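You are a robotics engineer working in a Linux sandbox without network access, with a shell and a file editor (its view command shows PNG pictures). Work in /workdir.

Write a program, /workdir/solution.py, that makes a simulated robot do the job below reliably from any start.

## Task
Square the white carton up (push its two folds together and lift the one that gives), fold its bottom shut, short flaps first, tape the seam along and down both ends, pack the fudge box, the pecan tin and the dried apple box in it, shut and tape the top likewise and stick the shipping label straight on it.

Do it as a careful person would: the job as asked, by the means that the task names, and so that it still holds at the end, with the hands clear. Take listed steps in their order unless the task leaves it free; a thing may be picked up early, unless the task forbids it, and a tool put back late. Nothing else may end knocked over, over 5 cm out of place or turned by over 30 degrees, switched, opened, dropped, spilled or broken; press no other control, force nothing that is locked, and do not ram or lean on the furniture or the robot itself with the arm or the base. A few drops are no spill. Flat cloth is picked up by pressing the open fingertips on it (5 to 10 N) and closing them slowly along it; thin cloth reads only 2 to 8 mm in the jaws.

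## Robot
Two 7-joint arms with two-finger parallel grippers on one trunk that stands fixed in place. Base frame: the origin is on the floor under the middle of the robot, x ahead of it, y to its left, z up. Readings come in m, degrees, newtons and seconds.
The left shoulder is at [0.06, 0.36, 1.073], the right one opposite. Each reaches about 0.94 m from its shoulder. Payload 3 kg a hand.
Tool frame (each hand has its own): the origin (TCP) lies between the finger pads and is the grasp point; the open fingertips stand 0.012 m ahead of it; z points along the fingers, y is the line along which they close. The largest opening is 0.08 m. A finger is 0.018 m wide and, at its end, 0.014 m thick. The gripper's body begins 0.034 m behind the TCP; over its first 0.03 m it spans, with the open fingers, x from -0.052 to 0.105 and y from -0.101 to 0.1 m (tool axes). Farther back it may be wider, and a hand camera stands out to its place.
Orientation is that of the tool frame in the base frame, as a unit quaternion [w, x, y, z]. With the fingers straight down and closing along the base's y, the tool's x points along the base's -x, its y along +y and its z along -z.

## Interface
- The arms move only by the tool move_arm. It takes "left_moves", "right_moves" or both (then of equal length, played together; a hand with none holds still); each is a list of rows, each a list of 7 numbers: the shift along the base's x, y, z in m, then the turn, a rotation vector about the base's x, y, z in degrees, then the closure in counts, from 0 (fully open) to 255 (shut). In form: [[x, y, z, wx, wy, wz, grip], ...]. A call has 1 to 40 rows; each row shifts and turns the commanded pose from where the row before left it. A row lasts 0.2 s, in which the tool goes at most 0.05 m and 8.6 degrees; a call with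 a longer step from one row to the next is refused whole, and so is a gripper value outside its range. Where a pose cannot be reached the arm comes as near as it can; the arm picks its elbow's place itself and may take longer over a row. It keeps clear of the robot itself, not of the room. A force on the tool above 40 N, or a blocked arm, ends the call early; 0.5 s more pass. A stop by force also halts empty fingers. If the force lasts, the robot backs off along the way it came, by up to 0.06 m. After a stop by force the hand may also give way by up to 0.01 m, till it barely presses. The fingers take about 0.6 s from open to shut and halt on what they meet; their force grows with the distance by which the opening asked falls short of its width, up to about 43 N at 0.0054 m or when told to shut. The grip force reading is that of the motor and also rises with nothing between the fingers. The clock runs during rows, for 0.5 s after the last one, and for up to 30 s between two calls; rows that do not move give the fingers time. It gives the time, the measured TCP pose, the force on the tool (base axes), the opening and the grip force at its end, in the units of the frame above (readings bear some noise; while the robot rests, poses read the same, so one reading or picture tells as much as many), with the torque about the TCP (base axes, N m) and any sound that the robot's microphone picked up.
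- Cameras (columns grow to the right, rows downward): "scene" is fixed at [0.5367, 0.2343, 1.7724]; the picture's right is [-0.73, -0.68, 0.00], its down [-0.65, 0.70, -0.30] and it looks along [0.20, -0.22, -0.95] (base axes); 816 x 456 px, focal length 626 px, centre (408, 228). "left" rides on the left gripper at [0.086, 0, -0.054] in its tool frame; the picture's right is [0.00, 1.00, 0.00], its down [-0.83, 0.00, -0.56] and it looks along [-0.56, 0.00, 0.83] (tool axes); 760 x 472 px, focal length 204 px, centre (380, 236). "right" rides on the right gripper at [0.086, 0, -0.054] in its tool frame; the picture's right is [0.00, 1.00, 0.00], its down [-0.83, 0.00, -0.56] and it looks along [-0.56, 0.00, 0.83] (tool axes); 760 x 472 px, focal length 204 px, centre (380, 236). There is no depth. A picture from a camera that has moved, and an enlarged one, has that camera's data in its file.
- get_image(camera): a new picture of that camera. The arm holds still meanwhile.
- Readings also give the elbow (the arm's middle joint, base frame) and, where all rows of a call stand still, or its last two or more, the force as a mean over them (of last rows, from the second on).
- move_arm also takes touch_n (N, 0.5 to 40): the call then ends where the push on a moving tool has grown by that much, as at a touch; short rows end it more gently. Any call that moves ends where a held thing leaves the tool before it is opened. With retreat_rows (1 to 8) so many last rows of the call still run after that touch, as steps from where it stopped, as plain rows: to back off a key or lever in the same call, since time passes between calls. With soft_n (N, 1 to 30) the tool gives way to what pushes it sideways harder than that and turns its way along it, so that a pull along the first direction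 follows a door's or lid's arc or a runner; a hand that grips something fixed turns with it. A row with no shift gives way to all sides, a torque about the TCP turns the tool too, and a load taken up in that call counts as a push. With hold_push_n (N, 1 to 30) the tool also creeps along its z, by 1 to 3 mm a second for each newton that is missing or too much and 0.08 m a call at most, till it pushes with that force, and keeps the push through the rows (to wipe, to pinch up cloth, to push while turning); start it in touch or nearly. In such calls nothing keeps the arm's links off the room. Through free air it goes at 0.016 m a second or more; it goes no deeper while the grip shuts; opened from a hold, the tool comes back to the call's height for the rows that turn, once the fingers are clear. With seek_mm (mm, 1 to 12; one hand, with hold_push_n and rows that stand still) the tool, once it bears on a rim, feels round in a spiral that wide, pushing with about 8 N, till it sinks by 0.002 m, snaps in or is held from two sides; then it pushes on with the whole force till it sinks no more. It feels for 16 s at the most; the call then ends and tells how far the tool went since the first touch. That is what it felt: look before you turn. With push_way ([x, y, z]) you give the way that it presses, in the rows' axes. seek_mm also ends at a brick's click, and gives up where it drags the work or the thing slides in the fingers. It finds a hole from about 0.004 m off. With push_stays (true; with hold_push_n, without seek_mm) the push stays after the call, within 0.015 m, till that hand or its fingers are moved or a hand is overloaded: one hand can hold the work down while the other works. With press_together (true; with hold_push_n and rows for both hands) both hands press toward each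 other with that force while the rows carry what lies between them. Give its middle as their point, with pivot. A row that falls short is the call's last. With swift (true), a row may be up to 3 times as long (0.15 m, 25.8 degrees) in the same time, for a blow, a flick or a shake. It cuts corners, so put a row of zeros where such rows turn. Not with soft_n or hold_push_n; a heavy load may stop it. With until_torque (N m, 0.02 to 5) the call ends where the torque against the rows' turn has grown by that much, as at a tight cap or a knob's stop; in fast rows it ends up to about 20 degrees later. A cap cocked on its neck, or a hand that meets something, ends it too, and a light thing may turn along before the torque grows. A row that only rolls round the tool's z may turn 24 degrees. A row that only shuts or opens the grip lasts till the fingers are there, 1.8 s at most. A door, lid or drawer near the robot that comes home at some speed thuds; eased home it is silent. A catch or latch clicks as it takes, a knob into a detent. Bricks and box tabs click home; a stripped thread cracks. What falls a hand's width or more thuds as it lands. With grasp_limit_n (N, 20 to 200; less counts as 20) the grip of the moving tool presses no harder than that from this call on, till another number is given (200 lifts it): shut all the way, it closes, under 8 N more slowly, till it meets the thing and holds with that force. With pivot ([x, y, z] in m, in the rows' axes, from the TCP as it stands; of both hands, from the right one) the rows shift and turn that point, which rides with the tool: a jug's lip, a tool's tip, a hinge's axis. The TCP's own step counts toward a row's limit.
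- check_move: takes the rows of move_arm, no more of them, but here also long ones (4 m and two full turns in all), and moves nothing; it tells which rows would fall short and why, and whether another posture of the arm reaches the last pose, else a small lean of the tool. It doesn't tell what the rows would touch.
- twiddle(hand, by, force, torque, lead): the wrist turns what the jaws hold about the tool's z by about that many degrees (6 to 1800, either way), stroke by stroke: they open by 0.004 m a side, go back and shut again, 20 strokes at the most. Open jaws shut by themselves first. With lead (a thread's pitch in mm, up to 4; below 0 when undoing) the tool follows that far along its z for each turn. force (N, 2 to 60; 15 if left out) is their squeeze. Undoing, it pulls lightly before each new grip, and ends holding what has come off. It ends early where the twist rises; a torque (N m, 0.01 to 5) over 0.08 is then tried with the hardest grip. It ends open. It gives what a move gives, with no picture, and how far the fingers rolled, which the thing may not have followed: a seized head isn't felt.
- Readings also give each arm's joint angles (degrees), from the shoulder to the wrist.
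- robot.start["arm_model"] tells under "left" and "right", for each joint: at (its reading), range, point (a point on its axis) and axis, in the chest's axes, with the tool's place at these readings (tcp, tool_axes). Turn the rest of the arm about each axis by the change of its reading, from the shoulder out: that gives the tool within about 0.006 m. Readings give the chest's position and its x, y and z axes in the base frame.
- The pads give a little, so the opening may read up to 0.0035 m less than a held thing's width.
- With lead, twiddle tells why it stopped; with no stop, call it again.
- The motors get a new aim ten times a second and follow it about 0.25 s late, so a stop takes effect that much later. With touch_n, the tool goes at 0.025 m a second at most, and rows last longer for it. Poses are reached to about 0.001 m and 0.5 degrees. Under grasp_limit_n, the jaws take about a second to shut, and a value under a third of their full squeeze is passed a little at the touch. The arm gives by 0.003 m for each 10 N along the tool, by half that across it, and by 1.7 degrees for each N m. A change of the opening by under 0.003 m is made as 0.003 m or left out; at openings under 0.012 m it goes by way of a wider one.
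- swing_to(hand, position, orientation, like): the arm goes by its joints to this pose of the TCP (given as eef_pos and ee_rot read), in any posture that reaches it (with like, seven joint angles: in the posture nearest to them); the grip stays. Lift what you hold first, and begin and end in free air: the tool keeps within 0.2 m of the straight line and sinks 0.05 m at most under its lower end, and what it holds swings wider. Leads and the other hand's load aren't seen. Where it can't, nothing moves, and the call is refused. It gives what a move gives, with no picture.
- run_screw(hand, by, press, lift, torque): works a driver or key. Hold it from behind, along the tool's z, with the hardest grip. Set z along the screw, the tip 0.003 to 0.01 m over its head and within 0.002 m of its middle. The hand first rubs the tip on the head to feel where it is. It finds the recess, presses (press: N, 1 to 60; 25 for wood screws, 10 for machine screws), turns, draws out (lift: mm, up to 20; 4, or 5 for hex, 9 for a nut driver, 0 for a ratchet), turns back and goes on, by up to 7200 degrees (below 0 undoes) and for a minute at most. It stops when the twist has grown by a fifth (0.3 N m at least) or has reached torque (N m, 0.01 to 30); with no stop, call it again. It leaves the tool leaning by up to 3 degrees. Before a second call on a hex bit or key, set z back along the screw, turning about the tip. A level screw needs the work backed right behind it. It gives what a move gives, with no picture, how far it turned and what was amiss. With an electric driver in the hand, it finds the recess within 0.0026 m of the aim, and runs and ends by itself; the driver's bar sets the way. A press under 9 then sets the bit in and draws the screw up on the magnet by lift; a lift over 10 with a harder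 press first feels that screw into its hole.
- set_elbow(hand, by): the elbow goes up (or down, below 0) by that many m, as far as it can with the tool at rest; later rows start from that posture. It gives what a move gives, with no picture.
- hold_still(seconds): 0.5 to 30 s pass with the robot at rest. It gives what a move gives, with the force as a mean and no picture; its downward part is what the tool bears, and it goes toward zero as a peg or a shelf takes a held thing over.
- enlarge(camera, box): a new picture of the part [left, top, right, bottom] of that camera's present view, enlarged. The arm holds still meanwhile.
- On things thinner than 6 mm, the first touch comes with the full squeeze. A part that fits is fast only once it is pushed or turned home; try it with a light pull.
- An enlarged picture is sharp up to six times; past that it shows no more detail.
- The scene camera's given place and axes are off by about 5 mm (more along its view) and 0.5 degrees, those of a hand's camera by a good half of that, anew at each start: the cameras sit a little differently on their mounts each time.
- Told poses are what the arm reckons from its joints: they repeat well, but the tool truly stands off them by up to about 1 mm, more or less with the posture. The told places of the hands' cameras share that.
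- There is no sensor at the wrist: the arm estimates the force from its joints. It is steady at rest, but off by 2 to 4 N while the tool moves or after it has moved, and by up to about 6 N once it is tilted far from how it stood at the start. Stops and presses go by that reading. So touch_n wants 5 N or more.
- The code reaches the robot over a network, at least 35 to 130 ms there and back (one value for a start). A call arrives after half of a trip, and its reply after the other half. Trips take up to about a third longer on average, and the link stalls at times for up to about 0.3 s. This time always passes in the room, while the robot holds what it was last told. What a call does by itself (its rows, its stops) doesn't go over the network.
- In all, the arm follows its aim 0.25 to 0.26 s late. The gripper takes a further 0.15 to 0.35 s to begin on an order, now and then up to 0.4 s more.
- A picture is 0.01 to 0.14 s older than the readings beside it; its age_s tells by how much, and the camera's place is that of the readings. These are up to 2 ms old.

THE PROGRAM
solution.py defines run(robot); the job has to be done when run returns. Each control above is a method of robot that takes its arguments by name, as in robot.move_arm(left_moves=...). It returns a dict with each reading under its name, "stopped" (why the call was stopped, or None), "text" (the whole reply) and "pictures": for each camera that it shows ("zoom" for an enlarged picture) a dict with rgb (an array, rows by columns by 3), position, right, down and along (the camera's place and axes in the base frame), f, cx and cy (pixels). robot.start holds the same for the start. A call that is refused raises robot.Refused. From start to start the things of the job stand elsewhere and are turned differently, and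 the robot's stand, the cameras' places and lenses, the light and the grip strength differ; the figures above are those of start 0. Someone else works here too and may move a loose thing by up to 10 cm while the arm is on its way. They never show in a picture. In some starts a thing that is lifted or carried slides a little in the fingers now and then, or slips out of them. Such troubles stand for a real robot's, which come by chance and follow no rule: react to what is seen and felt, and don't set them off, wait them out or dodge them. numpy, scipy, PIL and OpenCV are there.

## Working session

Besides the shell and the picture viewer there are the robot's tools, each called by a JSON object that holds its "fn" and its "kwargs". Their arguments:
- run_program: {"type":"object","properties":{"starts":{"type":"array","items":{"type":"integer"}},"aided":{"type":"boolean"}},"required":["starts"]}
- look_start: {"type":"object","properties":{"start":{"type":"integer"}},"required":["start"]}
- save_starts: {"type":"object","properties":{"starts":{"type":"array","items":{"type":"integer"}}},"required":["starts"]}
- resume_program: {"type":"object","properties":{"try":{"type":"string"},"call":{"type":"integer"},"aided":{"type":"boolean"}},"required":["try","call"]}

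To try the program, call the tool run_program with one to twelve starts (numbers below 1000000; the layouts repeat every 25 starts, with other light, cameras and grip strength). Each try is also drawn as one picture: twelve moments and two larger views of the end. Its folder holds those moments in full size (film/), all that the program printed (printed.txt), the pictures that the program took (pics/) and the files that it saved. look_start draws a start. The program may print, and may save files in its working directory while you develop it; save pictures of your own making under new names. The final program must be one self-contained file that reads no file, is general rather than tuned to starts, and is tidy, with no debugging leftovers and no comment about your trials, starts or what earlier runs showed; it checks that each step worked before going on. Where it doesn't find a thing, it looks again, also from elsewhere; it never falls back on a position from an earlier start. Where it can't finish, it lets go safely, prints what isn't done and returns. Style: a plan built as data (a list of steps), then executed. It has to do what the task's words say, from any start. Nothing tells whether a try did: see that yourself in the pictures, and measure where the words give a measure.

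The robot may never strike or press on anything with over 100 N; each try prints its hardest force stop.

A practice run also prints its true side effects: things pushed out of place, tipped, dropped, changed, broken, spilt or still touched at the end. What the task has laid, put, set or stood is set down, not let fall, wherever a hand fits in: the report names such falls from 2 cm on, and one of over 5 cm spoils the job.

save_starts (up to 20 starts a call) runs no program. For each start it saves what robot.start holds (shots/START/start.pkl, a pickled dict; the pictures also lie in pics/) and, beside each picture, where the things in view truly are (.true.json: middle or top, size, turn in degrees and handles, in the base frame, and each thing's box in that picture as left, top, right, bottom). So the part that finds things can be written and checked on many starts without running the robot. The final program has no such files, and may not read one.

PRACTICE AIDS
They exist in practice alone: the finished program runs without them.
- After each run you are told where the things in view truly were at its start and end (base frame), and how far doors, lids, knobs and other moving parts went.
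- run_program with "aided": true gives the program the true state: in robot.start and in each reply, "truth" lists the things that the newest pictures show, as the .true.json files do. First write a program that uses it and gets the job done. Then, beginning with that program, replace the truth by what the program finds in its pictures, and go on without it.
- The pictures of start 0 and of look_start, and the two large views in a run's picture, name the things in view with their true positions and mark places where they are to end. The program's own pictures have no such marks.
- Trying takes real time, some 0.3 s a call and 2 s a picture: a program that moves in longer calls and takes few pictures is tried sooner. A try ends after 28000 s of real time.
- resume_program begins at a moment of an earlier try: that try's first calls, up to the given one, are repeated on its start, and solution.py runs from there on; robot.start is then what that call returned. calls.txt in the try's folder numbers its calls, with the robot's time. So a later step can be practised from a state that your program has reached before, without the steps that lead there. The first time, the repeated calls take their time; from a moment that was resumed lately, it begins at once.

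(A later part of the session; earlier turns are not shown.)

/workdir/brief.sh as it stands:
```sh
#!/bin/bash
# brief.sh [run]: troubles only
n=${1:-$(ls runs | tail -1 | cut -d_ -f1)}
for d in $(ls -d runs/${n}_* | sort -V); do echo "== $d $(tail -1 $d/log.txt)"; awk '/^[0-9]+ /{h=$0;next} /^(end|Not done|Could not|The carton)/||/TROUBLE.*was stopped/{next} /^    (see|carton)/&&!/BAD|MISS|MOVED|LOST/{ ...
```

{"fn": "run_program", "kwargs": {"starts": [0,6,11,15,18,23,20,1], "aided": true}}

```text
start 0: the program ran to its end; ended at 913 s after 526 calls; force stops 0; side effects: none; picture: runs/063_start0/film.png
truly, at the start (base frame, m): fudge box middle [0.613, -0.236, 0.758], turned -86.0 degrees; white carton inside top [0.684, 0.22, 0.818], turned -93.0 degrees; pecan tin middle [0.697, -0.245, 0.771], turned 3.0 degrees; dried apple box middle [0.693, -0.442, 0.76], turned -48.0 degrees; shipping label middle [0.823, -0.25, 0.815], turned -90.0 degrees; white carton front bottom flap middle [0.64, 0.222, 0.742], turned to 0.0 degrees (shut 90.0, open 0.0); white carton left bottom flap middle [0.645, 0.257, 0.748], turned to 0.0 degrees (shut 90.0, open 0.0); white carton back bottom flap middle [0.633, 0.072, 0.751], turned to 0.0 degrees (shut 90.0, open 0.0); white carton right bottom flap middle [0.635, 0.037, 0.744], turned to -0.0 degrees (shut 90.0, open 0.0); white carton left wall middle [0.73, 0.253, 0.748], turned to 2.0 degrees (shut 90.0, open 0.0); white carton back wall middle [0.722, 0.068, 0.751], turned to 178.0 degrees (shut 90.0, open 0.0); white carton right wall middle [0.72, 0.033, 0.744], turned to 2.0 degrees (shut 90.0, open 0.0); white carton left top flap middle [0.815, 0.249, 0.748], turned to 0.0 degrees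 (shut 90.0, open 0.0); white carton front top flap middle [0.817, 0.214, 0.742], turned to 0.0 degrees (shut 90.0, open 0.0); blue tape gun middle [0.742, 0.438, 0.769], turned -5.0 degrees; white carton back top flap middle [0.81, 0.064, 0.751], turned to 0.0 degrees (shut 90.0, open 0.0)
truly, at the end (base frame, m): white carton middle [0.594, 0.132, 0.792], turned 89.0 degrees; fudge box middle [0.66, 0.081, 0.765], turned -1.0 degrees; white carton inside top [0.671, 0.13, 0.748], turned 89.0 degrees; pecan tin middle [0.661, 0.17, 0.778], turned 16.0 degrees; dried apple box middle [0.658, 0.082, 0.803], turned -91.0 degrees; shipping label middle [0.823, -0.25, 0.815], turned -90.0 degrees; white carton left top flap middle [0.669, 0.057, 0.841], turned to 87.7 degrees (shut 90.0, open 0.0); white carton back top flap middle [0.718, 0.131, 0.867], turned to 52.1 degrees (shut 90.0, open 0.0); white carton front top flap middle [0.624, 0.131, 0.866], turned to 52.3 degrees (shut 90.0, open 0.0); white carton left wall middle [0.668, 0.019, 0.792], turned to 89.1 degrees (shut 90.0, open 0.0); white carton right top flap middle [0.673, 0.205, 0.841], turned to 87.7 degrees (shut 90.0, open 0.0); white carton back wall middle [0.748, 0.13, 0.792], turned to 90.9 degrees (shut 90.0, open 0.0); blue tape gun middle [0.713, 0.538, 0.769], turned -25.0 degrees; white carton back bottom flap middle [0.71, 0.131, 0.742], turned to 90.0 degrees (shut 90.0, open 0.0); white carton front bottom flap middle [0.632, 0.131, 0.742], turned to 90.0 degrees (shut 90.0, open 0.0); white carton right wall middle [0.674, 0.243, 0.792], turned to 89.1 degrees (shut 90.0, open 0.0)
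truly, parts that move: white carton front bottom flap turns from 90 (shut) to 0 (open) degrees: 0 at the start, -3.9 to 90.3 on the way, 90 at the end; white carton left bottom flap turns from 90 (shut) to 0 (open) degrees: 0 at the start, 0 to 106.8 on the way, 89.7 at the end; white carton back bottom flap turns from 90 (shut) to 0 (open) degrees: 0 at the start, -4.8 to 90.3 on the way, 90 at the end; white carton right bottom flap turns from 90 (shut) to 0 (open) degrees: -0 at the start, -0 to 106 on the way, 89.7 at the end; white carton left wall turns from 90 (shut) to 0 (open) degrees: 2 at the start, 2 to 93.7 on the way, 89.1 at the end; white carton back wall turns from 90 (shut) to 0 (open) degrees: 178 at the start, 86.3 to 178 on the way, 90.9 at the end; white carton right wall turns from 90 (shut) to 0 (open) degrees: 2 at the start, 2 to 89.7 on the way, 89.1 at the end; white carton left top flap turns from 90 (shut) to 0 (open) degrees: 0 at the start, -126.7 to 100.9 on the way, 87.7 at the end

start 6: the program ran to its end; ended at 1664 s after 857 calls; force stops 0; side effects: none; picture: runs/063_start6/film.png
truly, at the start (base frame, m): fudge box middle [0.694, -0.095, 0.758], turned -122.0 degrees; white carton inside top [0.597, 0.328, 0.818], turned -61.0 degrees; pecan tin middle [0.701, 0.02, 0.771], turned -169.0 degrees; dried apple box middle [0.828, -0.119, 0.76], turned 141.0 degrees; shipping label middle [0.856, 0.036, 0.815], turned -61.0 degrees; white carton left bottom flap middle [0.545, 0.338, 0.748], turned to 0.0 degrees (shut 90.0, open 0.0); white carton left wall middle [0.619, 0.38, 0.748], turned to 2.0 degrees (shut 90.0, open 0.0); white carton front bottom flap middle [0.559, 0.306, 0.742],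 turned to 0.0 degrees (shut 90.0, open 0.0); white carton left top flap middle [0.693, 0.422, 0.748], turned to 0.0 degrees (shut 90.0, open 0.0); white carton front top flap middle [0.713, 0.393, 0.742], turned to 0.0 degrees (shut 90.0, open 0.0); white carton back bottom flap middle [0.632, 0.175, 0.751], turned to 0.0 degrees (shut 90.0, open 0.0); white carton back wall middle [0.71, 0.219, 0.751], turned to 178.0 degrees (shut 90.0, open 0.0); white carton right bottom flap middle [0.653, 0.147, 0.744], turned to -0.0 degrees (shut 90.0, open 0.0); white carton back top flap middle [0.787, 0.262, 0.751], turned to 0.0 degrees (shut 90.0, open 0.0); blue tape gun middle [0.709, 0.618, 0.769], turned 8.0 degrees
truly, at the end (base frame, m): white carton middle [0.745, 0.191, 0.792], turned -86.0 degrees; shipping label middle [0.643, 0.167, 0.845], turned 5.0 degrees; white carton left top flap middle [0.664, 0.258, 0.839], turned to 90.0 degrees (shut 90.0, open 0.0); white carton right top flap middle [0.673, 0.111, 0.839], turned to 90.0 degrees (shut 90.0, open 0.0); white carton left wall middle [0.661, 0.296, 0.792], turned to 89.0 degrees (shut 90.0, open 0.0); white carton right wall middle [0.676, 0.073, 0.792], turned to 89.0 degrees (shut 90.0, open 0.0); white carton back top flap middle [0.63, 0.181, 0.843], turned to 90.3 degrees (shut 90.0, open 0.0); white carton front top flap middle [0.707, 0.188, 0.843], turned to 90.3 degrees (shut 90.0, open 0.0); blue tape gun middle [0.717, 0.621, 0.769], turned 9.0 degrees; white carton back wall middle [0.592, 0.178, 0.792], turned to 91.0 degrees (shut 90.0, open 0.0); white carton right bottom flap middle [0.673, 0.111, 0.745], turned to 89.7 degrees (shut 90.0, open 0.0); white carton back bottom flap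 middle [0.63, 0.181, 0.742], turned to 90.0 degrees (shut 90.0, open 0.0); white carton front bottom flap middle [0.707, 0.188, 0.742], turned to 90.0 degrees (shut 90.0, open 0.0); label feeder middle [0.879, 0.049, 0.777], turned -61.0 degrees; leaflet middle [1.049, 0.373, 0.873], turned -79.0 degrees
truly, parts that move: white carton left bottom flap turns from 90 (shut) to 0 (open) degrees: 0 at the start, 0 to 109.8 on the way, 89.7 at the end; white carton left wall turns from 90 (shut) to 0 (open) degrees: 2 at the start, 2 to 94 on the way, 89 at the end; white carton front bottom flap turns from 90 (shut) to 0 (open) degrees: 0 at the start, -4.2 to 90.3 on the way, 90 at the end; white carton left top flap turns from 90 (shut) to 0 (open) degrees: 0 at the start, -125.4 to 100.9 on the way, 90 at the end; white carton front top flap turns from 90 (shut) to 0 (open) degrees: 0 at the start, -36.8 to 90.3 on the way, 90.3 at the end; white carton back bottom flap turns from 90 (shut) to 0 (open) degrees: 0 at the start, -5.4 to 90.3 on the way, 90 at the end; white carton back wall turns from 90 (shut) to 0 (open) degrees: 178 at the start, 86 to 178 on the way, 91 at the end; white carton right bottom flap turns from 90 (shut) to 0 (open) degrees: -0 at the start, -0 to 106.8 on the way, 89.7 at the end

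start 11: the program ran to its end; ended at 858 s after 439 calls; force stops 0; side effects: gift carton back top is still touched; gift carton front top is still touched; gift gun is still touched; picture: runs/063_start11/film.png
truly, at the start (base frame, m): fudge box middle [0.7, -0.147, 0.758], turned -40.0 degrees; white carton inside top [0.729, 0.366, 0.818], turned -104.0 degrees; pecan tin middle [0.871, 0.015, 0.771], turned -132.0 degrees; dried apple box middle [0.774, -0.267, 0.76], turned -175.0 degrees; shipping label middle [0.924, -0.132, 0.815], turned -98.0 degrees; white carton front bottom flap middle [0.686, 0.376, 0.742], turned to 0.0 degrees (shut 90.0, open 0.0); white carton left bottom flap middle [0.698, 0.41, 0.748], turned to 0.0 degrees (shut 90.0, open 0.0); white carton back bottom flap middle [0.65, 0.231, 0.751], turned to 0.0 degrees (shut 90.0, open 0.0); white carton right bottom flap middle [0.646, 0.196, 0.744], turned to -0.0 degrees (shut 90.0, open 0.0); white carton left wall middle [0.781, 0.389, 0.748], turned to 2.0 degrees (shut 90.0, open 0.0); white carton back wall middle [0.736, 0.21, 0.751], turned to 178.0 degrees (shut 90.0, open 0.0); white carton right wall middle [0.728, 0.175, 0.744], turned to 2.0 degrees (shut 90.0, open 0.0)
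truly, at the end (base frame, m): white carton middle [0.785, 0.053, 0.792], turned -91.0 degrees; shipping label middle [0.924, -0.132, 0.815], turned -98.0 degrees; white carton right top flap middle [0.705, -0.022, 0.839], turned to 89.7 degrees (shut 90.0, open 0.0); white carton right wall middle [0.705, -0.06, 0.792], turned to 87.4 degrees (shut 90.0, open 0.0); white carton back top flap middle [0.669, 0.049, 0.843], turned to 90.0 degrees (shut 90.0, open 0.0); blue tape gun middle [0.71, 0.09, 1.017], turned -91.0 degrees; white carton front top flap middle [0.746, 0.054, 0.843], turned to 89.9 degrees (shut 90.0, open 0.0); white carton back wall middle [0.631, 0.05, 0.792], turned to 92.6 degrees (shut 90.0, open 0.0); white carton left top flap middle [0.711, 0.125, 0.839], turned to 89.7 degrees (shut 90.0, open 0.0); white carton left wall middle [0.71, 0.163, 0.792], turned to 87.4 degrees (shut 90.0, open 0.0); label feeder middle [0.95, -0.136, 0.777], turned -98.0 degrees; leaflet middle [1.099, 0.171, 0.873], turned -96.0 degrees
truly, parts that move: white carton front bottom flap turns from 90 (shut) to 0 (open) degrees: 0 at the start, -3.6 to 90.3 on the way, 90 at the end; white carton left bottom flap turns from 90 (shut) to 0 (open) degrees: 0 at the start, 0 to 108.6 on the way, 89.7 at the end; white carton back bottom flap turns from 90 (shut) to 0 (open) degrees: 0 at the start, -1.1 to 90.3 on the way, 90 at the end; white carton right bottom flap turns from 90 (shut) to 0 (open) degrees: -0 at the start, -0 to 106.5 on the way, 89.7 at the end; white carton left wall turns from 90 (shut) to 0 (open) degrees: 2 at the start, 2 to 93.7 on the way, 87.4 at the end; white carton back wall turns from 90 (shut) to 0 (open) degrees: 178 at the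 start, 86.3 to 178 on the way, 92.6 at the end; white carton right wall turns from 90 (shut) to 0 (open) degrees: 2 at the start, 2 to 93.7 on the way, 87.4 at the end; white carton back top flap turns from 90 (shut) to 0 (open) degrees: 0 at the start, -17.2 to 90.3 on the way, 90 at the end
EXC

start 15: the program ran to its end; ended at 972 s after 511 calls; force stops 0; side effects: none; picture: runs/063_start15/film.png
truly, at the start (base frame, m): fudge box middle [0.62, -0.094, 0.758], turned 163.0 degrees; white carton inside top [0.601, 0.25, 0.818], turned -91.0 degrees; pecan tin middle [0.784, -0.069, 0.771], turned -39.0 degrees; dried apple box middle [0.604, -0.257, 0.76], turned 79.0 degrees; shipping label middle [0.754, -0.209, 0.815], turned -73.0 degrees; label feeder middle [0.778, -0.201, 0.777], turned -73.0 degrees; white carton left bottom flap middle [0.562, 0.286, 0.748], turned to 0.0 degrees (shut 90.0, open 0.0); white carton front bottom flap middle [0.557, 0.251, 0.742], turned to 0.0 degrees (shut 90.0, open 0.0); white carton left wall middle [0.647, 0.285, 0.748], turned to 2.0 degrees (shut 90.0, open 0.0); white carton left top flap middle [0.731, 0.284, 0.748], turned to 0.0 degrees (shut 90.0, open 0.0); white carton front top flap middle [0.735, 0.249, 0.742], turned to 0.0 degrees (shut 90.0, open 0.0); white carton back bottom flap middle [0.555, 0.101, 0.751], turned to 0.0 degrees (shut 90.0, open 0.0); white carton back wall middle [0.644, 0.1, 0.751], turned to 178.0 degrees (shut 90.0, open 0.0); white carton right bottom flap middle [0.559, 0.066, 0.744], turned to -0.0 degrees (shut 90.0, open 0.0); white carton right wall middle [0.643, 0.065, 0.744], turned to 2.0 degrees (shut 90.0, open 0.0); blue tape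 gun middle [0.812, 0.464, 0.769], turned -14.0 degrees
truly, at the end (base frame, m): white carton middle [0.724, 0.159, 0.792], turned -96.0 degrees; shipping label middle [0.621, 0.153, 0.845], turned -5.0 degrees; white carton left top flap middle [0.655, 0.239, 0.839], turned to 90.0 degrees (shut 90.0, open 0.0); white carton right top flap middle [0.64, 0.093, 0.839], turned to 90.0 degrees (shut 90.0, open 0.0); white carton left wall middle [0.659, 0.277, 0.792], turned to 89.2 degrees (shut 90.0, open 0.0); white carton right wall middle [0.636, 0.055, 0.792], turned to 89.2 degrees (shut 90.0, open 0.0); blue tape gun middle [0.813, 0.464, 0.769], turned -14.0 degrees; white carton front top flap middle [0.686, 0.163, 0.843], turned to 90.3 degrees (shut 90.0, open 0.0); white carton back top flap middle [0.609, 0.169, 0.843], turned to 90.3 degrees (shut 90.0, open 0.0); white carton back wall middle [0.571, 0.173, 0.792], turned to 90.8 degrees (shut 90.0, open 0.0); label feeder middle [0.779, -0.201, 0.777], turned -72.0 degrees; white carton front bottom flap middle [0.686, 0.163, 0.742], turned to 90.0 degrees (shut 90.0, open 0.0); white carton back bottom flap middle [0.609, 0.169, 0.742], turned to 90.0 degrees (shut 90.0, open 0.0)
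truly, parts that move: white carton left bottom flap turns from 90 (shut) to 0 (open) degrees: 0 at the start, 0 to 108.5 on the way, 89.7 at the end; white carton front bottom flap turns from 90 (shut) to 0 (open) degrees: 0 at the start, -1.9 to 90.3 on the way, 90 at the end; white carton left wall turns from 90 (shut) to 0 (open) degrees: 2 at the start, 2 to 92.9 on the way, 89.2 at the end; white carton left top flap turns from 90 (shut) to 0 (open) degrees: 0 at the start, -128 to 101.3 on the way, 90 at the end; white carton front top flap turns from 90 (shut) to 0 (open) degrees: 0 at the start, -36.9 to 90.3 on the way, 90.3 at the end; white carton back bottom flap turns from 90 (shut) to 0 (open) degrees: 0 at the start, -16.1 to 90.3 on the way, 90 at the end; white carton back wall turns from 90 (shut) to 0 (open) degrees: 178 at the start, 87.1 to 178 on the way, 90.8 at the end; white carton right bottom flap turns from 90 (shut) to 0 (open) degrees: -0 at the start, -0 to 107.8 on the way, 89.7 at the end

start 18: the program ran to its end; ended at 1005 s after 540 calls; force stops 0; side effects: none; picture: runs/063_start18/film.png
truly, at the start (base frame, m): fudge box middle [0.859, -0.114, 0.758], turned -53.0 degrees; white carton inside top [0.604, 0.412, 0.818], turned -82.0 degrees; pecan tin middle [0.763, 0.104, 0.771], turned -73.0 degrees; dried apple box middle [0.74, -0.175, 0.76], turned 114.0 degrees; shipping label middle [0.896, 0.067, 0.815], turned -78.0 degrees; white carton left bottom flap middle [0.559, 0.441, 0.748], turned to 0.0 degrees (shut 90.0, open 0.0); white carton front bottom flap middle [0.56, 0.406, 0.742], turned to 0.0 degrees (shut 90.0, open 0.0); white carton left wall middle [0.643, 0.453,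 0.748], turned to 2.0 degrees (shut 90.0, open 0.0); white carton back bottom flap middle [0.58, 0.257, 0.751], turned to 0.0 degrees (shut 90.0, open 0.0); white carton right bottom flap middle [0.589, 0.223, 0.744], turned to -0.0 degrees (shut 90.0, open 0.0); white carton left top flap middle [0.728, 0.464, 0.748], turned to 0.0 degrees (shut 90.0, open 0.0); white carton back wall middle [0.668, 0.269, 0.751], turned to 178.0 degrees (shut 90.0, open 0.0); white carton front top flap middle [0.736, 0.43, 0.742], turned to 0.0 degrees (shut 90.0, open 0.0); blue tape gun middle [0.657, 0.67, 0.769], turned 12.0 degrees; white carton right wall middle [0.673, 0.234, 0.744], turned to 2.0 degrees (shut 90.0, open 0.0); white carton back top flap middle [0.756, 0.281, 0.751], turned to 0.0 degrees (shut 90.0, open 0.0)
truly, at the end (base frame, m): white carton middle [0.588, 0.203, 0.792], turned 94.0 degrees; fudge box middle [0.654, 0.261, 0.765], turned 6.0 degrees; pecan tin middle [0.652, 0.202, 0.776], turned -23.0 degrees; dried apple box middle [0.648, 0.269, 0.803], turned 96.0 degrees; shipping label middle [0.896, 0.067, 0.815], turned -78.0 degrees; white carton left top flap middle [0.668, 0.138, 0.84], turned to 88.8 degrees (shut 90.0, open 0.0); white carton front top flap middle [0.619, 0.205, 0.866], turned to 52.9 degrees (shut 90.0, open 0.0); white carton back top flap middle [0.71, 0.219, 0.866], turned to 52.9 degrees (shut 90.0, open 0.0); white carton left wall middle [0.673, 0.1, 0.792], turned to 87.4 degrees (shut 90.0, open 0.0); white carton right top flap middle [0.661, 0.286, 0.84], turned to 88.8 degrees (shut 90.0, open 0.0); white carton back wall middle [0.741, 0.221, 0.792], turned to 92.6 degrees (shut 90.0, open 0.0); blue tape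 gun middle [0.581, 0.645, 0.769], turned 8.0 degrees; white carton back bottom flap middle [0.703, 0.218, 0.742], turned to 90.0 degrees (shut 90.0, open 0.0); white carton right wall middle [0.656, 0.324, 0.792], turned to 87.4 degrees (shut 90.0, open 0.0); white carton right bottom flap middle [0.661, 0.286, 0.745], turned to 89.7 degrees (shut 90.0, open 0.0); label feeder middle [0.921, 0.072, 0.777], turned -78.0 degrees
truly, parts that move: white carton left bottom flap turns from 90 (shut) to 0 (open) degrees: 0 at the start, 0 to 109.6 on the way, 89.7 at the end; white carton front bottom flap turns from 90 (shut) to 0 (open) degrees: 0 at the start, -3.6 to 90.3 on the way, 90 at the end; white carton left wall turns from 90 (shut) to 0 (open) degrees: 2 at the start, 2 to 93.5 on the way, 87.4 at the end; white carton back bottom flap turns from 90 (shut) to 0 (open) degrees: 0 at the start, -1.6 to 90.3 on the way, 90 at the end; white carton right bottom flap turns from 90 (shut) to 0 (open) degrees: -0 at the start, -0 to 106 on the way, 89.7 at the end; white carton left top flap turns from 90 (shut) to 0 (open) degrees: 0 at the start, -128.8 to 103.9 on the way, 88.8 at the end; white carton back wall turns from 90 (shut) to 0 (open) degrees: 178 at the start, 86.5 to 178 on the way, 92.6 at the end; white carton front top flap turns from 90 (shut) to 0 (open) degrees: 0 at the start, -40.6 to 90.3 on the way, 52.9 at the end

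start 23: the program ran to its end; ended at 949 s after 492 calls; force stops 0; side effects: none; picture: runs/063_start23/film.png
truly, at the start (base frame, m): fudge box middle [0.533, -0.323, 0.758], turned -120.0 degrees; white carton inside top [0.664, 0.105, 0.818], turned -106.0 degrees; pecan tin middle [0.549, -0.19, 0.771], turned 29.0 degrees; dried apple box middle [0.662, -0.412, 0.76], turned 108.0 degrees; shipping label middle [0.695, -0.249, 0.815], turned -103.0 degrees; white carton left bottom flap middle [0.635, 0.15, 0.748], turned to 0.0 degrees (shut 90.0, open 0.0); white carton front bottom flap middle [0.622, 0.118, 0.742], turned to 0.0 degrees (shut 90.0, open 0.0); white carton left wall middle [0.717, 0.127, 0.748], turned to 2.0 degrees (shut 90.0, open 0.0); white carton left top flap middle [0.798, 0.104, 0.748], turned to 0.0 degrees (shut 90.0, open 0.0); white carton back bottom flap middle [0.581, -0.027, 0.751], turned to 0.0 degrees (shut 90.0, open 0.0); white carton front top flap middle [0.793, 0.069, 0.742], turned to 0.0 degrees (shut 90.0, open 0.0); label feeder middle [0.72, -0.255, 0.777], turned -103.0 degrees; white carton right bottom flap middle [0.575, -0.061, 0.744], turned to -0.0 degrees (shut 90.0, open 0.0); white carton back wall middle [0.666, -0.051, 0.751], turned to 178.0 degrees (shut 90.0, open 0.0); white carton right wall middle [0.656, -0.085, 0.744], turned to 2.0 degrees (shut 90.0, open 0.0); blue tape gun middle [0.822, 0.323, 0.769], turned -18.0 degrees
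truly, at the end (base frame, m): white carton middle [0.779, 0.102, 0.792], turned -86.0 degrees; shipping label middle [0.68, 0.08, 0.845], turned 3.0 degrees; white carton left top flap middle [0.7, 0.168, 0.839], turned to 90.0 degrees (shut 90.0, open 0.0); white carton right top flap middle [0.706, 0.02, 0.839], turned to 90.0 degrees (shut 90.0, open 0.0); white carton left wall middle [0.696, 0.206, 0.792], turned to 87.4 degrees (shut 90.0, open 0.0); label feeder middle [0.72, -0.255, 0.777], turned -103.0 degrees; white carton right wall middle [0.71, -0.018, 0.792], turned to 87.4 degrees (shut 90.0, open 0.0); blue tape gun middle [0.823, 0.323, 0.769], turned -17.0 degrees; white carton back top flap middle [0.665, 0.088, 0.843], turned to 90.3 degrees (shut 90.0, open 0.0); white carton front top flap middle [0.741, 0.1, 0.843], turned to 90.3 degrees (shut 90.0, open 0.0); white carton back wall middle [0.627, 0.086, 0.792], turned to 92.6 degrees (shut 90.0, open 0.0); white carton front bottom flap middle [0.741, 0.1, 0.742], turned to 90.0 degrees (shut 90.0, open 0.0); leaflet middle [1.043, -0.164, 0.873], turned -117.0 degrees
truly, parts that move: white carton left bottom flap turns from 90 (shut) to 0 (open) degrees: 0 at the start, 0 to 109.7 on the way, 89.7 at the end; white carton front bottom flap turns from 90 (shut) to 0 (open) degrees: 0 at the start, -3.1 to 90.3 on the way, 90 at the end; white carton left wall turns from 90 (shut) to 0 (open) degrees: 2 at the start, 2 to 94.1 on the way, 87.4 at the end; white carton left top flap turns from 90 (shut) to 0 (open) degrees: 0 at the start, -124.3 to 101.4 on the way, 90 at the end; white carton back bottom flap turns from 90 (shut) to 0 (open) degrees: 0 at the start, -1.1 to 90.3 on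 the way, 90 at the end; white carton front top flap turns from 90 (shut) to 0 (open) degrees: 0 at the start, -36.3 to 90.3 on the way, 90.3 at the end; white carton right bottom flap turns from 90 (shut) to 0 (open) degrees: -0 at the start, -0 to 105.3 on the way, 89.7 at the end; white carton back wall turns from 90 (shut) to 0 (open) degrees: 178 at the start, 85.9 to 178 on the way, 92.6 at the end

start 20: the program ran to its end; ended at 1091 s after 508 calls; force stops 1, the hardest at 49 N; side effects: none; picture: runs/063_start20/film.png
truly, at the start (base frame, m): white carton middle [0.659, 0.304, 0.742], turned 111.0 degrees; fudge box middle [0.625, 0.081, 0.758], turned 106.0 degrees; white carton inside top [0.701, 0.32, 0.818], turned 111.0 degrees; pecan tin middle [0.804, -0.048, 0.771], turned 113.0 degrees; dried apple box middle [0.689, -0.113, 0.76], turned 78.0 degrees; shipping label middle [0.749, 0.098, 0.815], turned -101.0 degrees; white carton back top flap middle [0.522, 0.411, 0.751], turned to 0.0 degrees (shut 90.0, open 0.0); white carton back wall middle [0.605, 0.444, 0.751], turned to 178.0 degrees (shut 90.0, open 0.0); white carton front top flap middle [0.577, 0.272, 0.742], turned to 0.0 degrees (shut 90.0, open 0.0); white carton back bottom flap middle [0.688, 0.476, 0.751], turned to 0.0 degrees (shut 90.0, open 0.0); white carton left top flap middle [0.593, 0.24, 0.748], turned to 0.0 degrees (shut 90.0, open 0.0); white carton left wall middle [0.672, 0.271, 0.748], turned to 2.0 degrees (shut 90.0, open 0.0); label feeder middle [0.774, 0.093, 0.777], turned -101.0 degrees; white carton front bottom flap middle [0.742, 0.336, 0.742], turned to 0.0 degrees (shut 90.0, open 0.0); white carton left bottom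 flap middle [0.751, 0.302, 0.748], turned to 0.0 degrees (shut 90.0, open 0.0)
truly, at the end (base frame, m): white carton middle [0.69, 0.287, 0.792], turned -98.0 degrees; shipping label middle [0.581, 0.285, 0.845], turned -8.0 degrees; white carton left top flap middle [0.626, 0.368, 0.839], turned to 90.0 degrees (shut 90.0, open 0.0); white carton right top flap middle [0.601, 0.222, 0.839], turned to 90.0 degrees (shut 90.0, open 0.0); white carton left wall middle [0.63, 0.406, 0.792], turned to 87.4 degrees (shut 90.0, open 0.0); white carton right wall middle [0.597, 0.184, 0.792], turned to 87.4 degrees (shut 90.0, open 0.0); white carton back top flap middle [0.575, 0.297, 0.843], turned to 90.3 degrees (shut 90.0, open 0.0); white carton front top flap middle [0.652, 0.293, 0.843], turned to 90.3 degrees (shut 90.0, open 0.0); blue tape gun middle [0.749, 0.705, 0.769], turned -18.0 degrees; white carton right bottom flap middle [0.601, 0.222, 0.745], turned to 89.7 degrees (shut 90.0, open 0.0); white carton back wall middle [0.537, 0.303, 0.792], turned to 92.6 degrees (shut 90.0, open 0.0); label feeder middle [0.774, 0.093, 0.777], turned -101.0 degrees; white carton back bottom flap middle [0.575, 0.297, 0.742], turned to 90.0 degrees (shut 90.0, open 0.0); white carton front bottom flap middle [0.652, 0.293, 0.742], turned to 90.0 degrees (shut 90.0, open 0.0)
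truly, parts that move: white carton back top flap turns from 90 (shut) to 0 (open) degrees: 0 at the start, -17 to 90.3 on the way, 90.3 at the end; white carton back wall turns from 90 (shut) to 0 (open) degrees: 178 at the start, 84.8 to 178 on the way, 92.6 at the end; white carton front top flap turns from 90 (shut) to 0 (open) degrees: 0 at the start, -39.8 to 90.3 on the way, 90.3 at the end; white carton back bottom flap turns from 90 (shut) to 0 (open) degrees: 0 at the start, -6.7 to 90.3 on the way, 90 at the end; white carton left top flap turns from 90 (shut) to 0 (open) degrees: 0 at the start, -129.3 to 101 on the way, 90 at the end; white carton left wall turns from 90 (shut) to 0 (open) degrees: 2 at the start, 2 to 95.1 on the way, 87.4 at the end; white carton front bottom flap turns from 90 (shut) to 0 (open) degrees: 0 at the start, -3 to 90.3 on the way, 90 at the end; white carton left bottom flap turns from 90 (shut) to 0 (open) degrees: 0 at the start, 0 to 110.6 on the way, 89.7 at the end

start 1: the program ran to its end; ended at 438 s after 255 calls; force stops 0; side effects: gift gun on the floor; picture: runs/063_start1/film.png
truly, at the start (base frame, m): fudge box middle [0.624, -0.191, 0.758], turned -143.0 degrees; white carton inside top [0.709, 0.248, 0.818], turned -92.0 degrees; pecan tin middle [0.819, -0.345, 0.771], turned 78.0 degrees; dried apple box middle [0.624, -0.34, 0.76], turned -170.0 degrees; shipping label middle [0.768, -0.2, 0.815], turned -109.0 degrees; label feeder middle [0.792, -0.209, 0.777], turned -109.0 degrees; white carton left bottom flap middle [0.67, 0.284, 0.748], turned to 0.0 degrees (shut 90.0, open 0.0); white carton front bottom flap middle [0.665, 0.249, 0.742], turned to 0.0 degrees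 (shut 90.0, open 0.0); white carton left wall middle [0.755, 0.282, 0.748], turned to 2.0 degrees (shut 90.0, open 0.0); white carton back bottom flap middle [0.66, 0.1, 0.751], turned to 0.0 degrees (shut 90.0, open 0.0); white carton right bottom flap middle [0.663, 0.064, 0.744], turned to -0.0 degrees (shut 90.0, open 0.0); white carton left top flap middle [0.84, 0.279, 0.748], turned to 0.0 degrees (shut 90.0, open 0.0); white carton right wall middle [0.748, 0.061, 0.744], turned to 2.0 degrees (shut 90.0, open 0.0); white carton back wall middle [0.749, 0.097, 0.751], turned to 178.0 degrees (shut 90.0, open 0.0); white carton front top flap middle [0.842, 0.244, 0.742], turned to 0.0 degrees (shut 90.0, open 0.0)
truly, at the end (base frame, m): white carton middle [0.754, 0.132, 0.866], turned 93.0 degrees; fudge box middle [0.624, -0.191, 0.758], turned -143.0 degrees; white carton inside top [0.678, 0.128, 0.911], turned 93.0 degrees; pecan tin middle [0.819, -0.345, 0.771], turned 78.0 degrees; dried apple box middle [0.624, -0.34, 0.76], turned -170.0 degrees; shipping label middle [0.768, -0.2, 0.815], turned -109.0 degrees; white carton left bottom flap middle [0.683, 0.058, 0.913], turned to 90.0 degrees (shut 90.0, open 0.0); white carton left wall middle [0.683, 0.02, 0.866], turned to 87.4 degrees (shut 90.0, open 0.0); white carton back bottom flap middle [0.639, 0.133, 0.917], turned to 90.3 degrees (shut 90.0, open 0.0); white carton front bottom flap middle [0.716, 0.13, 0.917], turned to 90.3 degrees (shut 90.0, open 0.0); white carton back wall middle [0.6, 0.13, 0.866], turned to 92.6 degrees (shut 90.0, open 0.0); white carton right bottom flap middle [0.672, 0.205, 0.913], turned to 90.0 degrees (shut 90.0, open 0.0)
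truly, parts that move: white carton left bottom flap turns from 90 (shut) to 0 (open) degrees: 0 at the start, 0 to 109.2 on the way, 90 at the end; white carton front bottom flap turns from 90 (shut) to 0 (open) degrees: 0 at the start, -3.3 to 90.3 on the way, 90.3 at the end; white carton left wall turns from 90 (shut) to 0 (open) degrees: 2 at the start, 2 to 93.9 on the way, 87.4 at the end; white carton back bottom flap turns from 90 (shut) to 0 (open) degrees: 0 at the start, -1.1 to 90.3 on the way, 90.3 at the end; white carton right bottom flap turns from 90 (shut) to 0 (open) degrees: -0 at the start, -0 to 107.2 on the way, 90 at the end; white carton left top flap turns from 90 (shut) to 0 (open) degrees: 0 at the start, -0.1 to 0 on the way, -0 at the end; white carton right wall turns from 90 (shut) to 0 (open) degrees: 2 at the start, 2 to 87.4 on the way, 87.4 at the end; white carton back wall turns from 90 (shut) to 0 (open) degrees: 178 at the start, 86.1 to 178 on the way, 92.6 at the end
```

```bash
cd /workdir && cp -r src dev/src_063; W=170 ./brief.sh 063 | head -150
```

```text
== runs/063_start0 end @519 913s
4 fold the bottom's short flaps @52 110s
    carton 64 [0.677 0.136 3.848] [87 -1 -4 91 91]  err [-0 2 2 -3 -1 -30 -1 -1] [0.44 0.02 0.07] BAD
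5 fold the bottom's long flaps @65 135s
   TROUBLE 75 Trouble('the flap is not between the fingers')
18 tape one half of the top @342 628s
   TROUBLE 357 Trouble('the left hand fell short of its aim')
18 tape one half of the top @372 676s
   TROUBLE 387 Trouble('the left hand fell short of its aim')
18 tape one half of the top @402 724s
   TROUBLE 417 Trouble('the left hand fell short of its aim')
18 tape one half of the top @432 772s
   TROUBLE 447 Trouble('the left hand fell short of its aim')
18 tape one half of the top @462 819s
   TROUBLE 477 Trouble('the left hand fell short of its aim')
18 tape one half of the top @492 868s
   TROUBLE 507 Trouble('the left hand fell short of its aim')
== runs/063_start1 end @255 438s
8 tape the other half of the bottom @130 247s
   ! 151 291s mo roll_tape:1834<tape_half:1850 |l p[658 434 296] w0.0 F[2 0 -3] q[-6 4 -8 134 124 49 -77] stopped in row 25 (left hand): the held thing left the tool; the
== runs/063_start6 end @856 1664s
1 make room @5 3s
   TROUBLE 21 Trouble('the dried apple box is not in the hand')
    see 37 dried apple box [0 -2 2]  [0. 0. 0. 0.] MOVED [-46 -29] 2 LOST? c[ 0.782 -0.146  0.76 ] size[0.05  0.085 0.04 ]
4 fold the bottom's short flaps @110 228s
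    carton 117 [0.657 0.196 7.442] [87 -1 -0 61 107]  err [9 4 5 -4 -3 1 -3 1] [0.48 0.01 0.01] BAD
6 tape one half of the bottom @149 303s
   TROUBLE 201 Trouble('the tape has not stuck')
8 tape the other half of the bottom @273 550s
   TROUBLE 313 Trouble('the tape has not stuck')
13 pack the fudge box @406 785s
   ! 414 808s mo pack:1896 |l p[648 151 51] w49.9 F[2 0 -2] q[-11 40 27 121 -9 6 -156] stopped in row 4 (left hand): the arm was blocked (hand on something outside); the 
18 tape one half of the top @509 997s
   ! 554 1083s mo travel:1170<carry:1368 |l p[648 713 70] w0.0 F[-0 1 -4] q[-36 40 6 105 55 20 87] stopped in row 21 (left hand): the held thing left the tool; the comman
    see 571 tape gun [-1 3 -0]  [0. 0. 0. 0.] MOVED [-2 -40] -8 LOST? c[0.712 0.681 0.769] size[0.307 0.125 0.058]
18 tape one half of the top @574 1116s
   ! 578 1123s mo hold_shut:1806<tape_half:1848 |r p[650 95 118] w29.8 F[-2 2 32] q[-4 56 46 96 44 22 69] 
   TROUBLE 618 Trouble('the tape has not stuck')
20 tape the other half of the top @692 1352s
   TROUBLE 705 Trouble('the left hand fell short of its aim')
20 tape the other half of the top @720 1399s
   TROUBLE 761 Trouble('the tape has not stuck')
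== runs/063_start11 end @438 858s
13 pack the fudge box @254 499s
   TROUBLE 258 Trouble('the fudge box is not in the hand')
    see 273 fudge box [2 -1 1]  [0. 0. 0. 1.] MOVED [-66 -2] -19 LOST? c[ 0.674 -0.391  0.766] size[0.1   0.052 0.036]
20 tape the other half of the top @417 818s
   TROUBLE 437 line 1850, in tape_half
    self.roll_tape()
    ~~~~~~~~~~~~~~^^
  File "solution.py", line 1831, in roll_tape
    z = heights[self.feel(place, [at(-0.008, z, 38) for z in heights], Z, 6)]
                ~~~~~~~~~^^^^^^^^^^^^^^^^^^^^^^^^^^^^^^^^^^^^^^^^^^^^^^^^^^^
  File "solution.py", line 1814, in feel
    pushes.append(rig.force(LEFT) @ direction)
                  ~~~~~~~~~^^^^^^
  File "solution.py", line 293, in force
    return self.read(hand, "mean force")
           ~~~~~~~~~^^^^^^^^^^^^^^^^^^^^
  File "solution.py", line 280, in read
    return np.array(self.reading[f"{NAME[hand]}_{key}"], float)
                    ~~~~~~~~~~~~^^^^^^^^^^^^^^^^^^^^^^^
KeyError: 'left_mean force'

on(job, *step.arguments)
    ~~~~~~~~~~~^^^^^^^^^^^^^^^^^^^^^^
  File "solution.py", line 2132, in action
    try: return step.action(job,*a)
                ~~~~~~~~~~~^^^^^^^^
  File "solution.py", line 1850, in tape_half
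    self.roll_tape()
    ~~~~~~~~~~~~~~^^
  File "solution.py", line 1831, in roll_tape
    z = heights[self.feel(place, [at(-0.008, z, 38) for z in heights], Z, 6)]
                ~~~~~~~~~^^^^^^^^^^^^^^^^^^^^^^^^^^^^^^^^^^^^^^^^^^^^^^^^^^^
  File "solution.py", line 1814, in feel
    pushes.append(rig.force(LEFT) @ direction)
                  ~~~~~~~~~^^^^^^
  File "solution.py", line 293, in force
    return self.read(hand, "mean force")
           ~~~~~~~~~^^^^^^^^^^^^^^^^^^^^
  File "solution.py", line 280, in read
    return np.array(self.reading[f"{NAME[hand]}_{key}"], float)
                    ~~~~~~~~~~~~^^^^^^^^^^^^^^^^^^^^^^^
KeyError: 'left_mean force'

== runs/063_start15 end @511 972s
4 fold the bottom's short flaps @63 141s
    carton 75 [ 0.659  0.169 -1.279] [87 -1 -1 92 92]  err [2 2 1 -1 -1 -29 -2 -2] [0.39 0.01 0.09] BAD
5 fold the bottom's long flaps @76 165s
   TROUBLE 86 Trouble('the flap is not between the fingers')
== runs/063_start18 end @533 1005s
1 make room @5 3s
   ! 13 30s mo take:1355<transfer:1384 |l p[762 106 79] w48.2 F[-1 2 1] q[-17 63 48 84 -60 48 -144] stopped in row 2 (left hand): the held thing left the tool; the comman
    see 29 pecan tin [1 2 0]  [0. 0. 0. 0.] LOST? c[0.763 0.106 0.771] size[0.056 0.056 0.062]
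5 fold the bottom's long flaps @103 211s
   ! 114 234s mo fold_long_flaps:1740 |l p[694 302 201] w4.7 F[4 2 32] q[-67 65 66 111 44 48 -22] 
6 tape one half of the bottom @129 254s
   TROUBLE 160 Trouble('the left hand fell short of its aim')
18 tape one half of the top @352 692s
   ! 365 715s mo travel:1170<carry:1368 |l p[538 655 122] w0.0 F[-0 2 -1] q[-72 25 43 132 75 9 37] |r p[676 122 122] w30.2 F[0 2 7] q[2 60 40 83 37 31 75] stopped in row 
    see 382 tape gun [-1 -1 -0]  [0. 0. 0. 0.] MOVED [-8 -45] 13 LOST? c[0.579 0.647 0.769] size[0.307 0.125 0.058]
18 tape one half of the top @385 746s
   TROUBLE 400 Trouble('the left hand fell short of its aim')
18 tape one half of the top @415 798s
   TROUBLE 430 Trouble('the left hand fell short of its aim')
18 tape one half of the top @445 850s
   TROUBLE 460 Trouble('the left hand fell short of its aim')
18 tape one half of the top @476 906s
   TROUBLE 491 Trouble('the left hand fell short of its aim')
18 tape one half of the top @506 957s
   TROUBLE 521 Trouble('the left hand fell short of its aim')
== runs/063_start20 end @508 1091s
2 square the carton up @60 150s
   ! 68 177s mo square_up:1626 |l p[659 615 18] w29.9 F[0 1 1] q[-28 58 2 74 15 73 27] |r p[474 276 88] w29.2 F[0 0 1] q[37 51 23 88 -31 27 -166] stopped in row 13 (right
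== runs/063_start23 end @491 949s
18 tape one half of the top @314 600s
   ! 320 610s mo hold_shut:1806<tape_half:1848 |r p[690 6 118] w30.2 F[0 4 35] q[-7 52 36 92 45 39 64] 
   TROUBLE 329 Trouble('the left hand fell short of its aim')
18 tape one half of the top @344 651s
   ! 350 661s mo hold_shut:1806<tape_half:1848 |r p[691 6 118] w30.2 F[0 3 35] q[-6 52 35 92 47 40 63] 
20 tape the other half of the top @406 771s
   ! 410 778s mo hold_shut:1806<tape_half:1848 |r p[710 9 117] w29.6 F[0 3 32] q[5 50 22 87 58 45 61] 
04:33:54
```

```bash
cd /workdir && t(){ awk -v a=$2 -v b=$3 '$1>=a&&$1<=b&&$1~/^[0-9]+$/' runs/$1/trace.txt | cut -c1-${4:-150}; echo; }; t 063_start0 350 362; t 063_start18 396 401;t 063_start18 155 161; t 063_start23 325 329; t 063_start23 355 360; t 063_start6 701 705; t 063_start1 137 152; t 063_start11 432 437
```

```text
350 642s mo travel:1170<approach:1332 |l p[644 549 145] w79.9 F[-1 0 -1] q[-41 24 24 125 45 16 93] |r p[680 42 118] w30.3 F[0 0 26] q[-14 60 51 96 30 
352 645s mo take:1351<tape_half:1849 |l p[645 550 34] w59.9 F[0 0 1] q[-45 42 29 119 49 5 82] |r p[680 42 118] w30.3 F[1 0 26] q[-14 60 51 96 30 24 76
353 646s mo take:1353<tape_half:1849 |l p[646 550 34] w21.8 F[1 -2 0] q[-45 42 29 119 49 5 82] |r p[680 42 118] w30.3 F[1 0 25] q[-14 60 51 96 30 24 7
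354 647s mo take:1355<tape_half:1849 |l p[645 550 54] w21.8 F[1 0 -4] q[-44 38 28 120 48 7 84] |r p[680 42 118] w30.3 F[1 0 26] q[-14 60 51 96 30 24 7
355 651s mo travel:1170<carry:1368 |l p[661 480 233] w21.8 F[0 0 -4] q[-85 42 80 133 49 -9 1] |r p[680 42 118] w30.3 F[1 -0 26] q[-14 60 51 96 30 24 7
356 653s mo travel:1170<carry:1368 |l p[672 430 333] w21.8 F[0 0 -5] q[-90 52 91 140 18 -21 -28] |r p[680 42 118] w30.3 F[2 0 26] q[-14 60 51 96 30 24
357 656s mo roll_tape:1829<tape_half:1850 |l p[672 282 336] w21.8 F[1 1 -5] q[-68 30 78 141 4 -32 8] |r p[680 40 118] w30.3 F[1 0 26] q[-14 60 51 96 3
359 656s mo let_go:1217 |l p[671 282 336] w21.8 F[2 1 -4] q[-68 30 78 141 4 -33 8] |r p[680 41 118] w30.3 F[1 0 26] q[-14 60 51 96 30 24 76] 
360 661s mo travel:1170<carry:1368 |l p[644 549 55] w21.8 F[0 -0 -3] q[-47 38 30 121 43 7 89] |r p[680 41 118] w30.3 F[2 1 26] q[-14 60 51 96 30 24 75
361 663s mo set_down:1375<let_go:1218 |l p[645 549 37] w21.8 F[0 0 -3] q[-47 42 31 120 43 4 86] |r p[680 41 118] w30.3 F[2 1 26] q[-14 60 51 96 30 24 
362 664s mo set_down:1376<let_go:1218 |l p[645 549 37] w59.9 F[0 -0 0] q[-47 42 31 120 43 4 86] |r p[680 41 118] w30.3 F[2 1 26] q[-14 60 51 96 30 24 

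396 766s mo take:1353<tape_half:1849 |l p[514 619 35] w22.0 F[2 4 5] q[-82 53 58 136 54 -29 84] |r p[675 124 119] w30.2 F[2 3 30] q[8 57 34 82 47 34 7
397 767s mo take:1355<tape_half:1849 |l p[514 619 55] w22.0 F[1 2 -4] q[-82 48 59 137 58 -27 83] |r p[675 124 119] w30.2 F[2 2 29] q[8 57 34 82 47 34 
398 770s mo travel:1170<carry:1368 |l p[584 554 223] w22.0 F[1 1 -2] q[-103 40 80 148 12 -17 42] |r p[675 124 119] w30.2 F[-1 2 28] q[8 57 34 82 47 34
399 773s mo travel:1170<carry:1368 |l p[635 504 334] w22.0 F[0 1 -2] q[-103 47 84 143 -21 -18 8] |r p[675 124 119] w30.2 F[-1 3 30] q[8 57 34 82 47 34
400 775s mo roll_tape:1829<tape_half:1850 |l p[646 352 337] w22.0 F[-1 0 -3] q[-83 28 83 147 -4 -33 15] |r p[675 124 119] w30.2 F[1 2 29] q[8 57 34 82

155 305s mo feel:1813<roll_tape:1836 |l p[631 504 293] w22.0 F[-2 4 0] q[-100 66 79 144 -22 -26 13] |r p[702 119 193] w29.9 F[-0 1 23] q[7 54 33 75 39
156 306s mo feel:1813<roll_tape:1836 |l p[631 503 293] w22.0 F[-1 4 -1] q[-100 66 79 145 -22 -26 13] |r p[702 119 193] w29.9 F[-0 1 23] q[7 54 33 75 3
157 307s mo feel:1813<roll_tape:1836 |l p[630 502 293] w22.0 F[-1 5 -1] q[-100 66 79 145 -22 -26 13] |r p[702 119 193] w29.9 F[-0 1 23] q[7 54 33 75 3
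158 308s mo feel:1813<roll_tape:1836 |l p[631 500 293] w22.0 F[-0 5 -1] q[-100 65 79 145 -21 -27 13] |r p[702 119 193] w29.9 F[-0 1 24] q[7 54 33 75 3
159 311s mo roll_tape:1837<tape_half:1850 |l p[631 500 249] w22.0 F[0 6 0] q[-97 70 73 144 -24 -29 9] |r p[702 119 193] w29.9 F[-0 1 23] q[7 54 33 75 
160 313s mo roll_tape:1838<tape_half:1850 |l p[636 456 294] w22.3 F[0 4 -1] q[-92 50 80 147 -6 -33 1] |r p[702 119 193] w29.9 F[-0 -0 24] q[7 54 33 75

325 620s mo take:1353<tape_half:1849 |l p[845 463 34] w22.1 F[2 -1 1] q[-17 61 11 75 28 27 108] |r p[690 6 118] w30.2 F[-0 2 34] q[-7 52 36 92 45 39 6
326 621s mo take:1355<tape_half:1849 |l p[845 463 54] w22.1 F[-0 -0 -4] q[-17 59 11 77 28 27 109] |r p[690 7 118] w30.2 F[-1 2 36] q[-7 52 36 92 45 39
327 625s mo travel:1170<carry:1368 |l p[749 425 221] w22.1 F[0 -1 -4] q[-56 38 57 119 31 -4 37] |r p[690 7 118] w30.2 F[-0 2 36] q[-7 52 36 92 45 39 6
328 627s mo travel:1170<carry:1368 |l p[652 386 333] w22.1 F[-1 0 -5] q[-85 33 81 145 -9 -31 13] |r p[690 7 118] w30.2 F[1 3 35] q[-7 52 36 92 45 39 6
329 630s mo roll_tape:1829<tape_half:1850 |l p[653 352 334] w22.1 F[0 -0 -4] q[-80 29 81 146 -4 -33 14] |r p[691 6 118] w30.2 F[1 2 35] q[-7 52 36 92 

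355 670s mo take:1353<tape_half:1849 |l p[845 461 34] w22.1 F[-0 -0 -0] q[-14 61 8 75 33 27 106] |r p[691 6 118] w30.2 F[-0 3 34] q[-6 52 35 92 47 40 
356 671s mo take:1355<tape_half:1849 |l p[845 462 54] w22.1 F[0 -0 -4] q[-14 58 7 77 33 28 106] |r p[691 6 118] w30.2 F[-0 3 34] q[-6 52 35 92 47 40 6
357 675s mo travel:1170<carry:1368 |l p[748 425 222] w22.1 F[0 -1 -4] q[-54 37 56 118 45 -3 25] |r p[691 6 118] w30.2 F[-0 3 34] q[-6 52 35 92 47 40 6
358 679s sw travel:1170<carry:1368 |l p[650 388 333] w22.1 F[-1 -1 -6] q[-43 -4 40 132 131 24 -94] |r p[691 6 118] w30.2 F[1 2 35] q[-6 52 35 92 47 40
359 680s mo travel:1170<carry:1368 |l p[650 388 333] w22.1 F[-1 -1 -6] q[-43 -4 40 132 131 24 -94] |r p[691 6 118] w30.2 F[1 2 35] q[-6 52 35 92 47 40
360 682s sw travel:1170<carry:1368 |l p[650 388 333] w22.1 F[-0 -2 -4] q[-81 -15 76 134 130 32 -84] |r p[691 6 118] w30.2 F[1 2 35] q[-6 52 35 92 47 4

701 1368s mo take:1353<tape_half:1849 |l p[642 682 36] w22.0 F[-0 2 -2] q[-53 46 24 109 35 14 89] |r p[676 100 118] w29.8 F[-1 1 18] q[4 56 36 86 45 3
702 1369s mo take:1355<tape_half:1849 |l p[641 681 56] w22.0 F[1 -0 -7] q[-52 42 23 110 34 16 91] |r p[676 100 118] w29.8 F[-2 1 19] q[4 56 36 86 45 3
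703 1373s mo travel:1170<carry:1368 |l p[640 577 228] w22.0 F[2 0 -7] q[-92 38 75 132 39 0 18] |r p[676 100 118] w29.8 F[-2 1 19] q[4 56 36 86 45 34 7
704 1376s mo travel:1170<carry:1368 |l p[638 484 335] w22.0 F[2 1 -7] q[-102 50 92 145 8 -20 -18] |r p[676 100 118] w29.8 F[-1 1 19] q[4 56 36 86 45 3
705 1379s mo roll_tape:1829<tape_half:1850 |l p[648 350 337] w22.0 F[2 0 -6] q[-83 32 86 147 4 -32 5] |r p[676 100 118] w29.8 F[-2 2 20] q[4 56 36 86 

138 262s mo take:1351<tape_half:1849 |l p[815 474 35] w59.8 F[1 -0 -0] q[5 57 -16 84 68 26 100] |r p[687 46 192] w29.6 F[-2 -3 23] q[17 40 10 91 67 49
139 263s mo take:1353<tape_half:1849 |l p[814 472 35] w22.1 F[2 1 -0] q[5 57 -16 84 68 26 100] |r p[687 46 192] w29.6 F[-2 -3 23] q[17 40 10 91 67 49 
140 264s mo take:1355<tape_half:1849 |l p[814 473 54] w22.1 F[1 -0 -5] q[8 55 -20 85 68 28 102] |r p[687 46 192] w29.6 F[-3 -2 24] q[17 40 10 91 67 50
141 269s mo travel:1170<carry:1368 |l p[657 431 406] w22.1 F[2 -1 -7] q[2 -8 -8 129 109 22 -77] |r p[687 46 192] w29.6 F[-2 -2 23] q[17 40 10 91 67 50
142 271s mo roll_tape:1829<tape_half:1850 |l p[668 227 389] w22.1 F[2 1 -6] q[7 0 8 117 158 4 -117] |r p[687 46 192] w29.6 F[-3 -2 24] q[17 40 10 91 6
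143 273s mo feel:1813<roll_tape:1831 |l p[668 227 383] w22.1 F[1 -0 -6] q[7 1 8 117 160 5 -119] |r p[687 46 192] w29.6 F[-3 -2 24] q[17 40 10 91 67 49
144 274s mo feel:1813<roll_tape:1831 |l p[668 227 381] w22.1 F[1 -0 -7] q[7 1 8 118 160 5 -119] |r p[687 46 192] w29.6 F[-3 -2 24] q[17 40 10 91 67 49
145 275s mo feel:1813<roll_tape:1831 |l p[668 227 379] w22.1 F[2 -1 -6] q[7 1 7 118 160 6 -119] |r p[687 46 192] w29.6 F[-3 -2 24] q[17 40 10 91 67 49
146 276s mo feel:1813<roll_tape:1831 |l p[668 227 377] w22.1 F[2 -1 -6] q[7 1 7 118 161 6 -120] |r p[687 46 192] w29.6 F[-3 -2 24] q[17 40 10 91 67 49
147 277s mo feel:1813<roll_tape:1831 |l p[668 227 375] w22.1 F[2 0 -6] q[7 1 7 118 161 6 -120] |r p[687 46 192] w29.6 F[-3 -2 24] q[17 40 10 91 67 49 
148 278s mo feel:1813<roll_tape:1831 |l p[668 226 374] w21.8 F[2 0 -1] q[7 1 7 118 161 7 -119] |r p[687 46 192] w29.6 F[-3 -2 24] q[17 40 10 91 67 49 
149 280s mo feel:1813<roll_tape:1831 |l p[668 227 373] w21.8 F[1 1 1] q[7 1 7 118 161 7 -118] |r p[687 46 192] w29.6 F[-3 -2 24] q[17 40 10 91 67 49 6
150 285s mo roll_tape:1832<tape_half:1850 |l p[660 376 345] w21.8 F[2 -2 -1] q[-1 -3 -3 132 128 30 -84] |r p[687 46 192] w29.6 F[-3 -2 24] q[17 40 10 
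151 291s mo roll_tape:1834<tape_half:1850 |l p[658 434 296] w0.0 F[2 0 -3] q[-6 4 -8 134 124 49 -77] 

432 851s mo feel:1813<roll_tape:1831 |l p[706 147 328] w22.0 F[-0 -0 -1] q[1 19 18 129 0 -33 36] |r p[709 -35 119] w29.6 F[-0 -2 26] q[2 46 20 93 63 4
433 852s mo feel:1813<roll_tape:1831 |l p[705 147 326] w22.0 F[-1 -1 -1] q[1 19 18 129 0 -33 36] |r p[709 -35 119] w29.6 F[-0 -2 26] q[2 46 20 93 63 4
434 853s mo feel:1813<roll_tape:1831 |l p[705 147 325] w22.0 F[-2 1 -0] q[1 19 18 129 0 -33 36] |r p[709 -35 119] w29.6 F[-0 -2 26] q[2 46 20 93 63 44
435 855s mo feel:1813<roll_tape:1831 |l p[705 147 322] w22.0 F[0 0 -3] q[1 20 18 129 0 -33 36] |r p[709 -35 119] w29.6 F[-0 -2 26] q[2 46 20 93 63 44 
436 856s mo feel:1813<roll_tape:1831 |l p[705 147 321] w22.0 F[-0 -1 -4] q[1 20 18 129 0 -33 36] |r p[709 -35 119] w29.6 F[-0 -2 26] q[2 46 20 93 63 4
437 858s mo feel:1813<roll_tape:1831 |l p[706 147 322] w22.0 F[-1 -1 -4] q[1 20 18 129 0 -33 36] |r p[709 -35 119] w29.6 F[-0 -2 26] q[2 46 20 93 63 4
```

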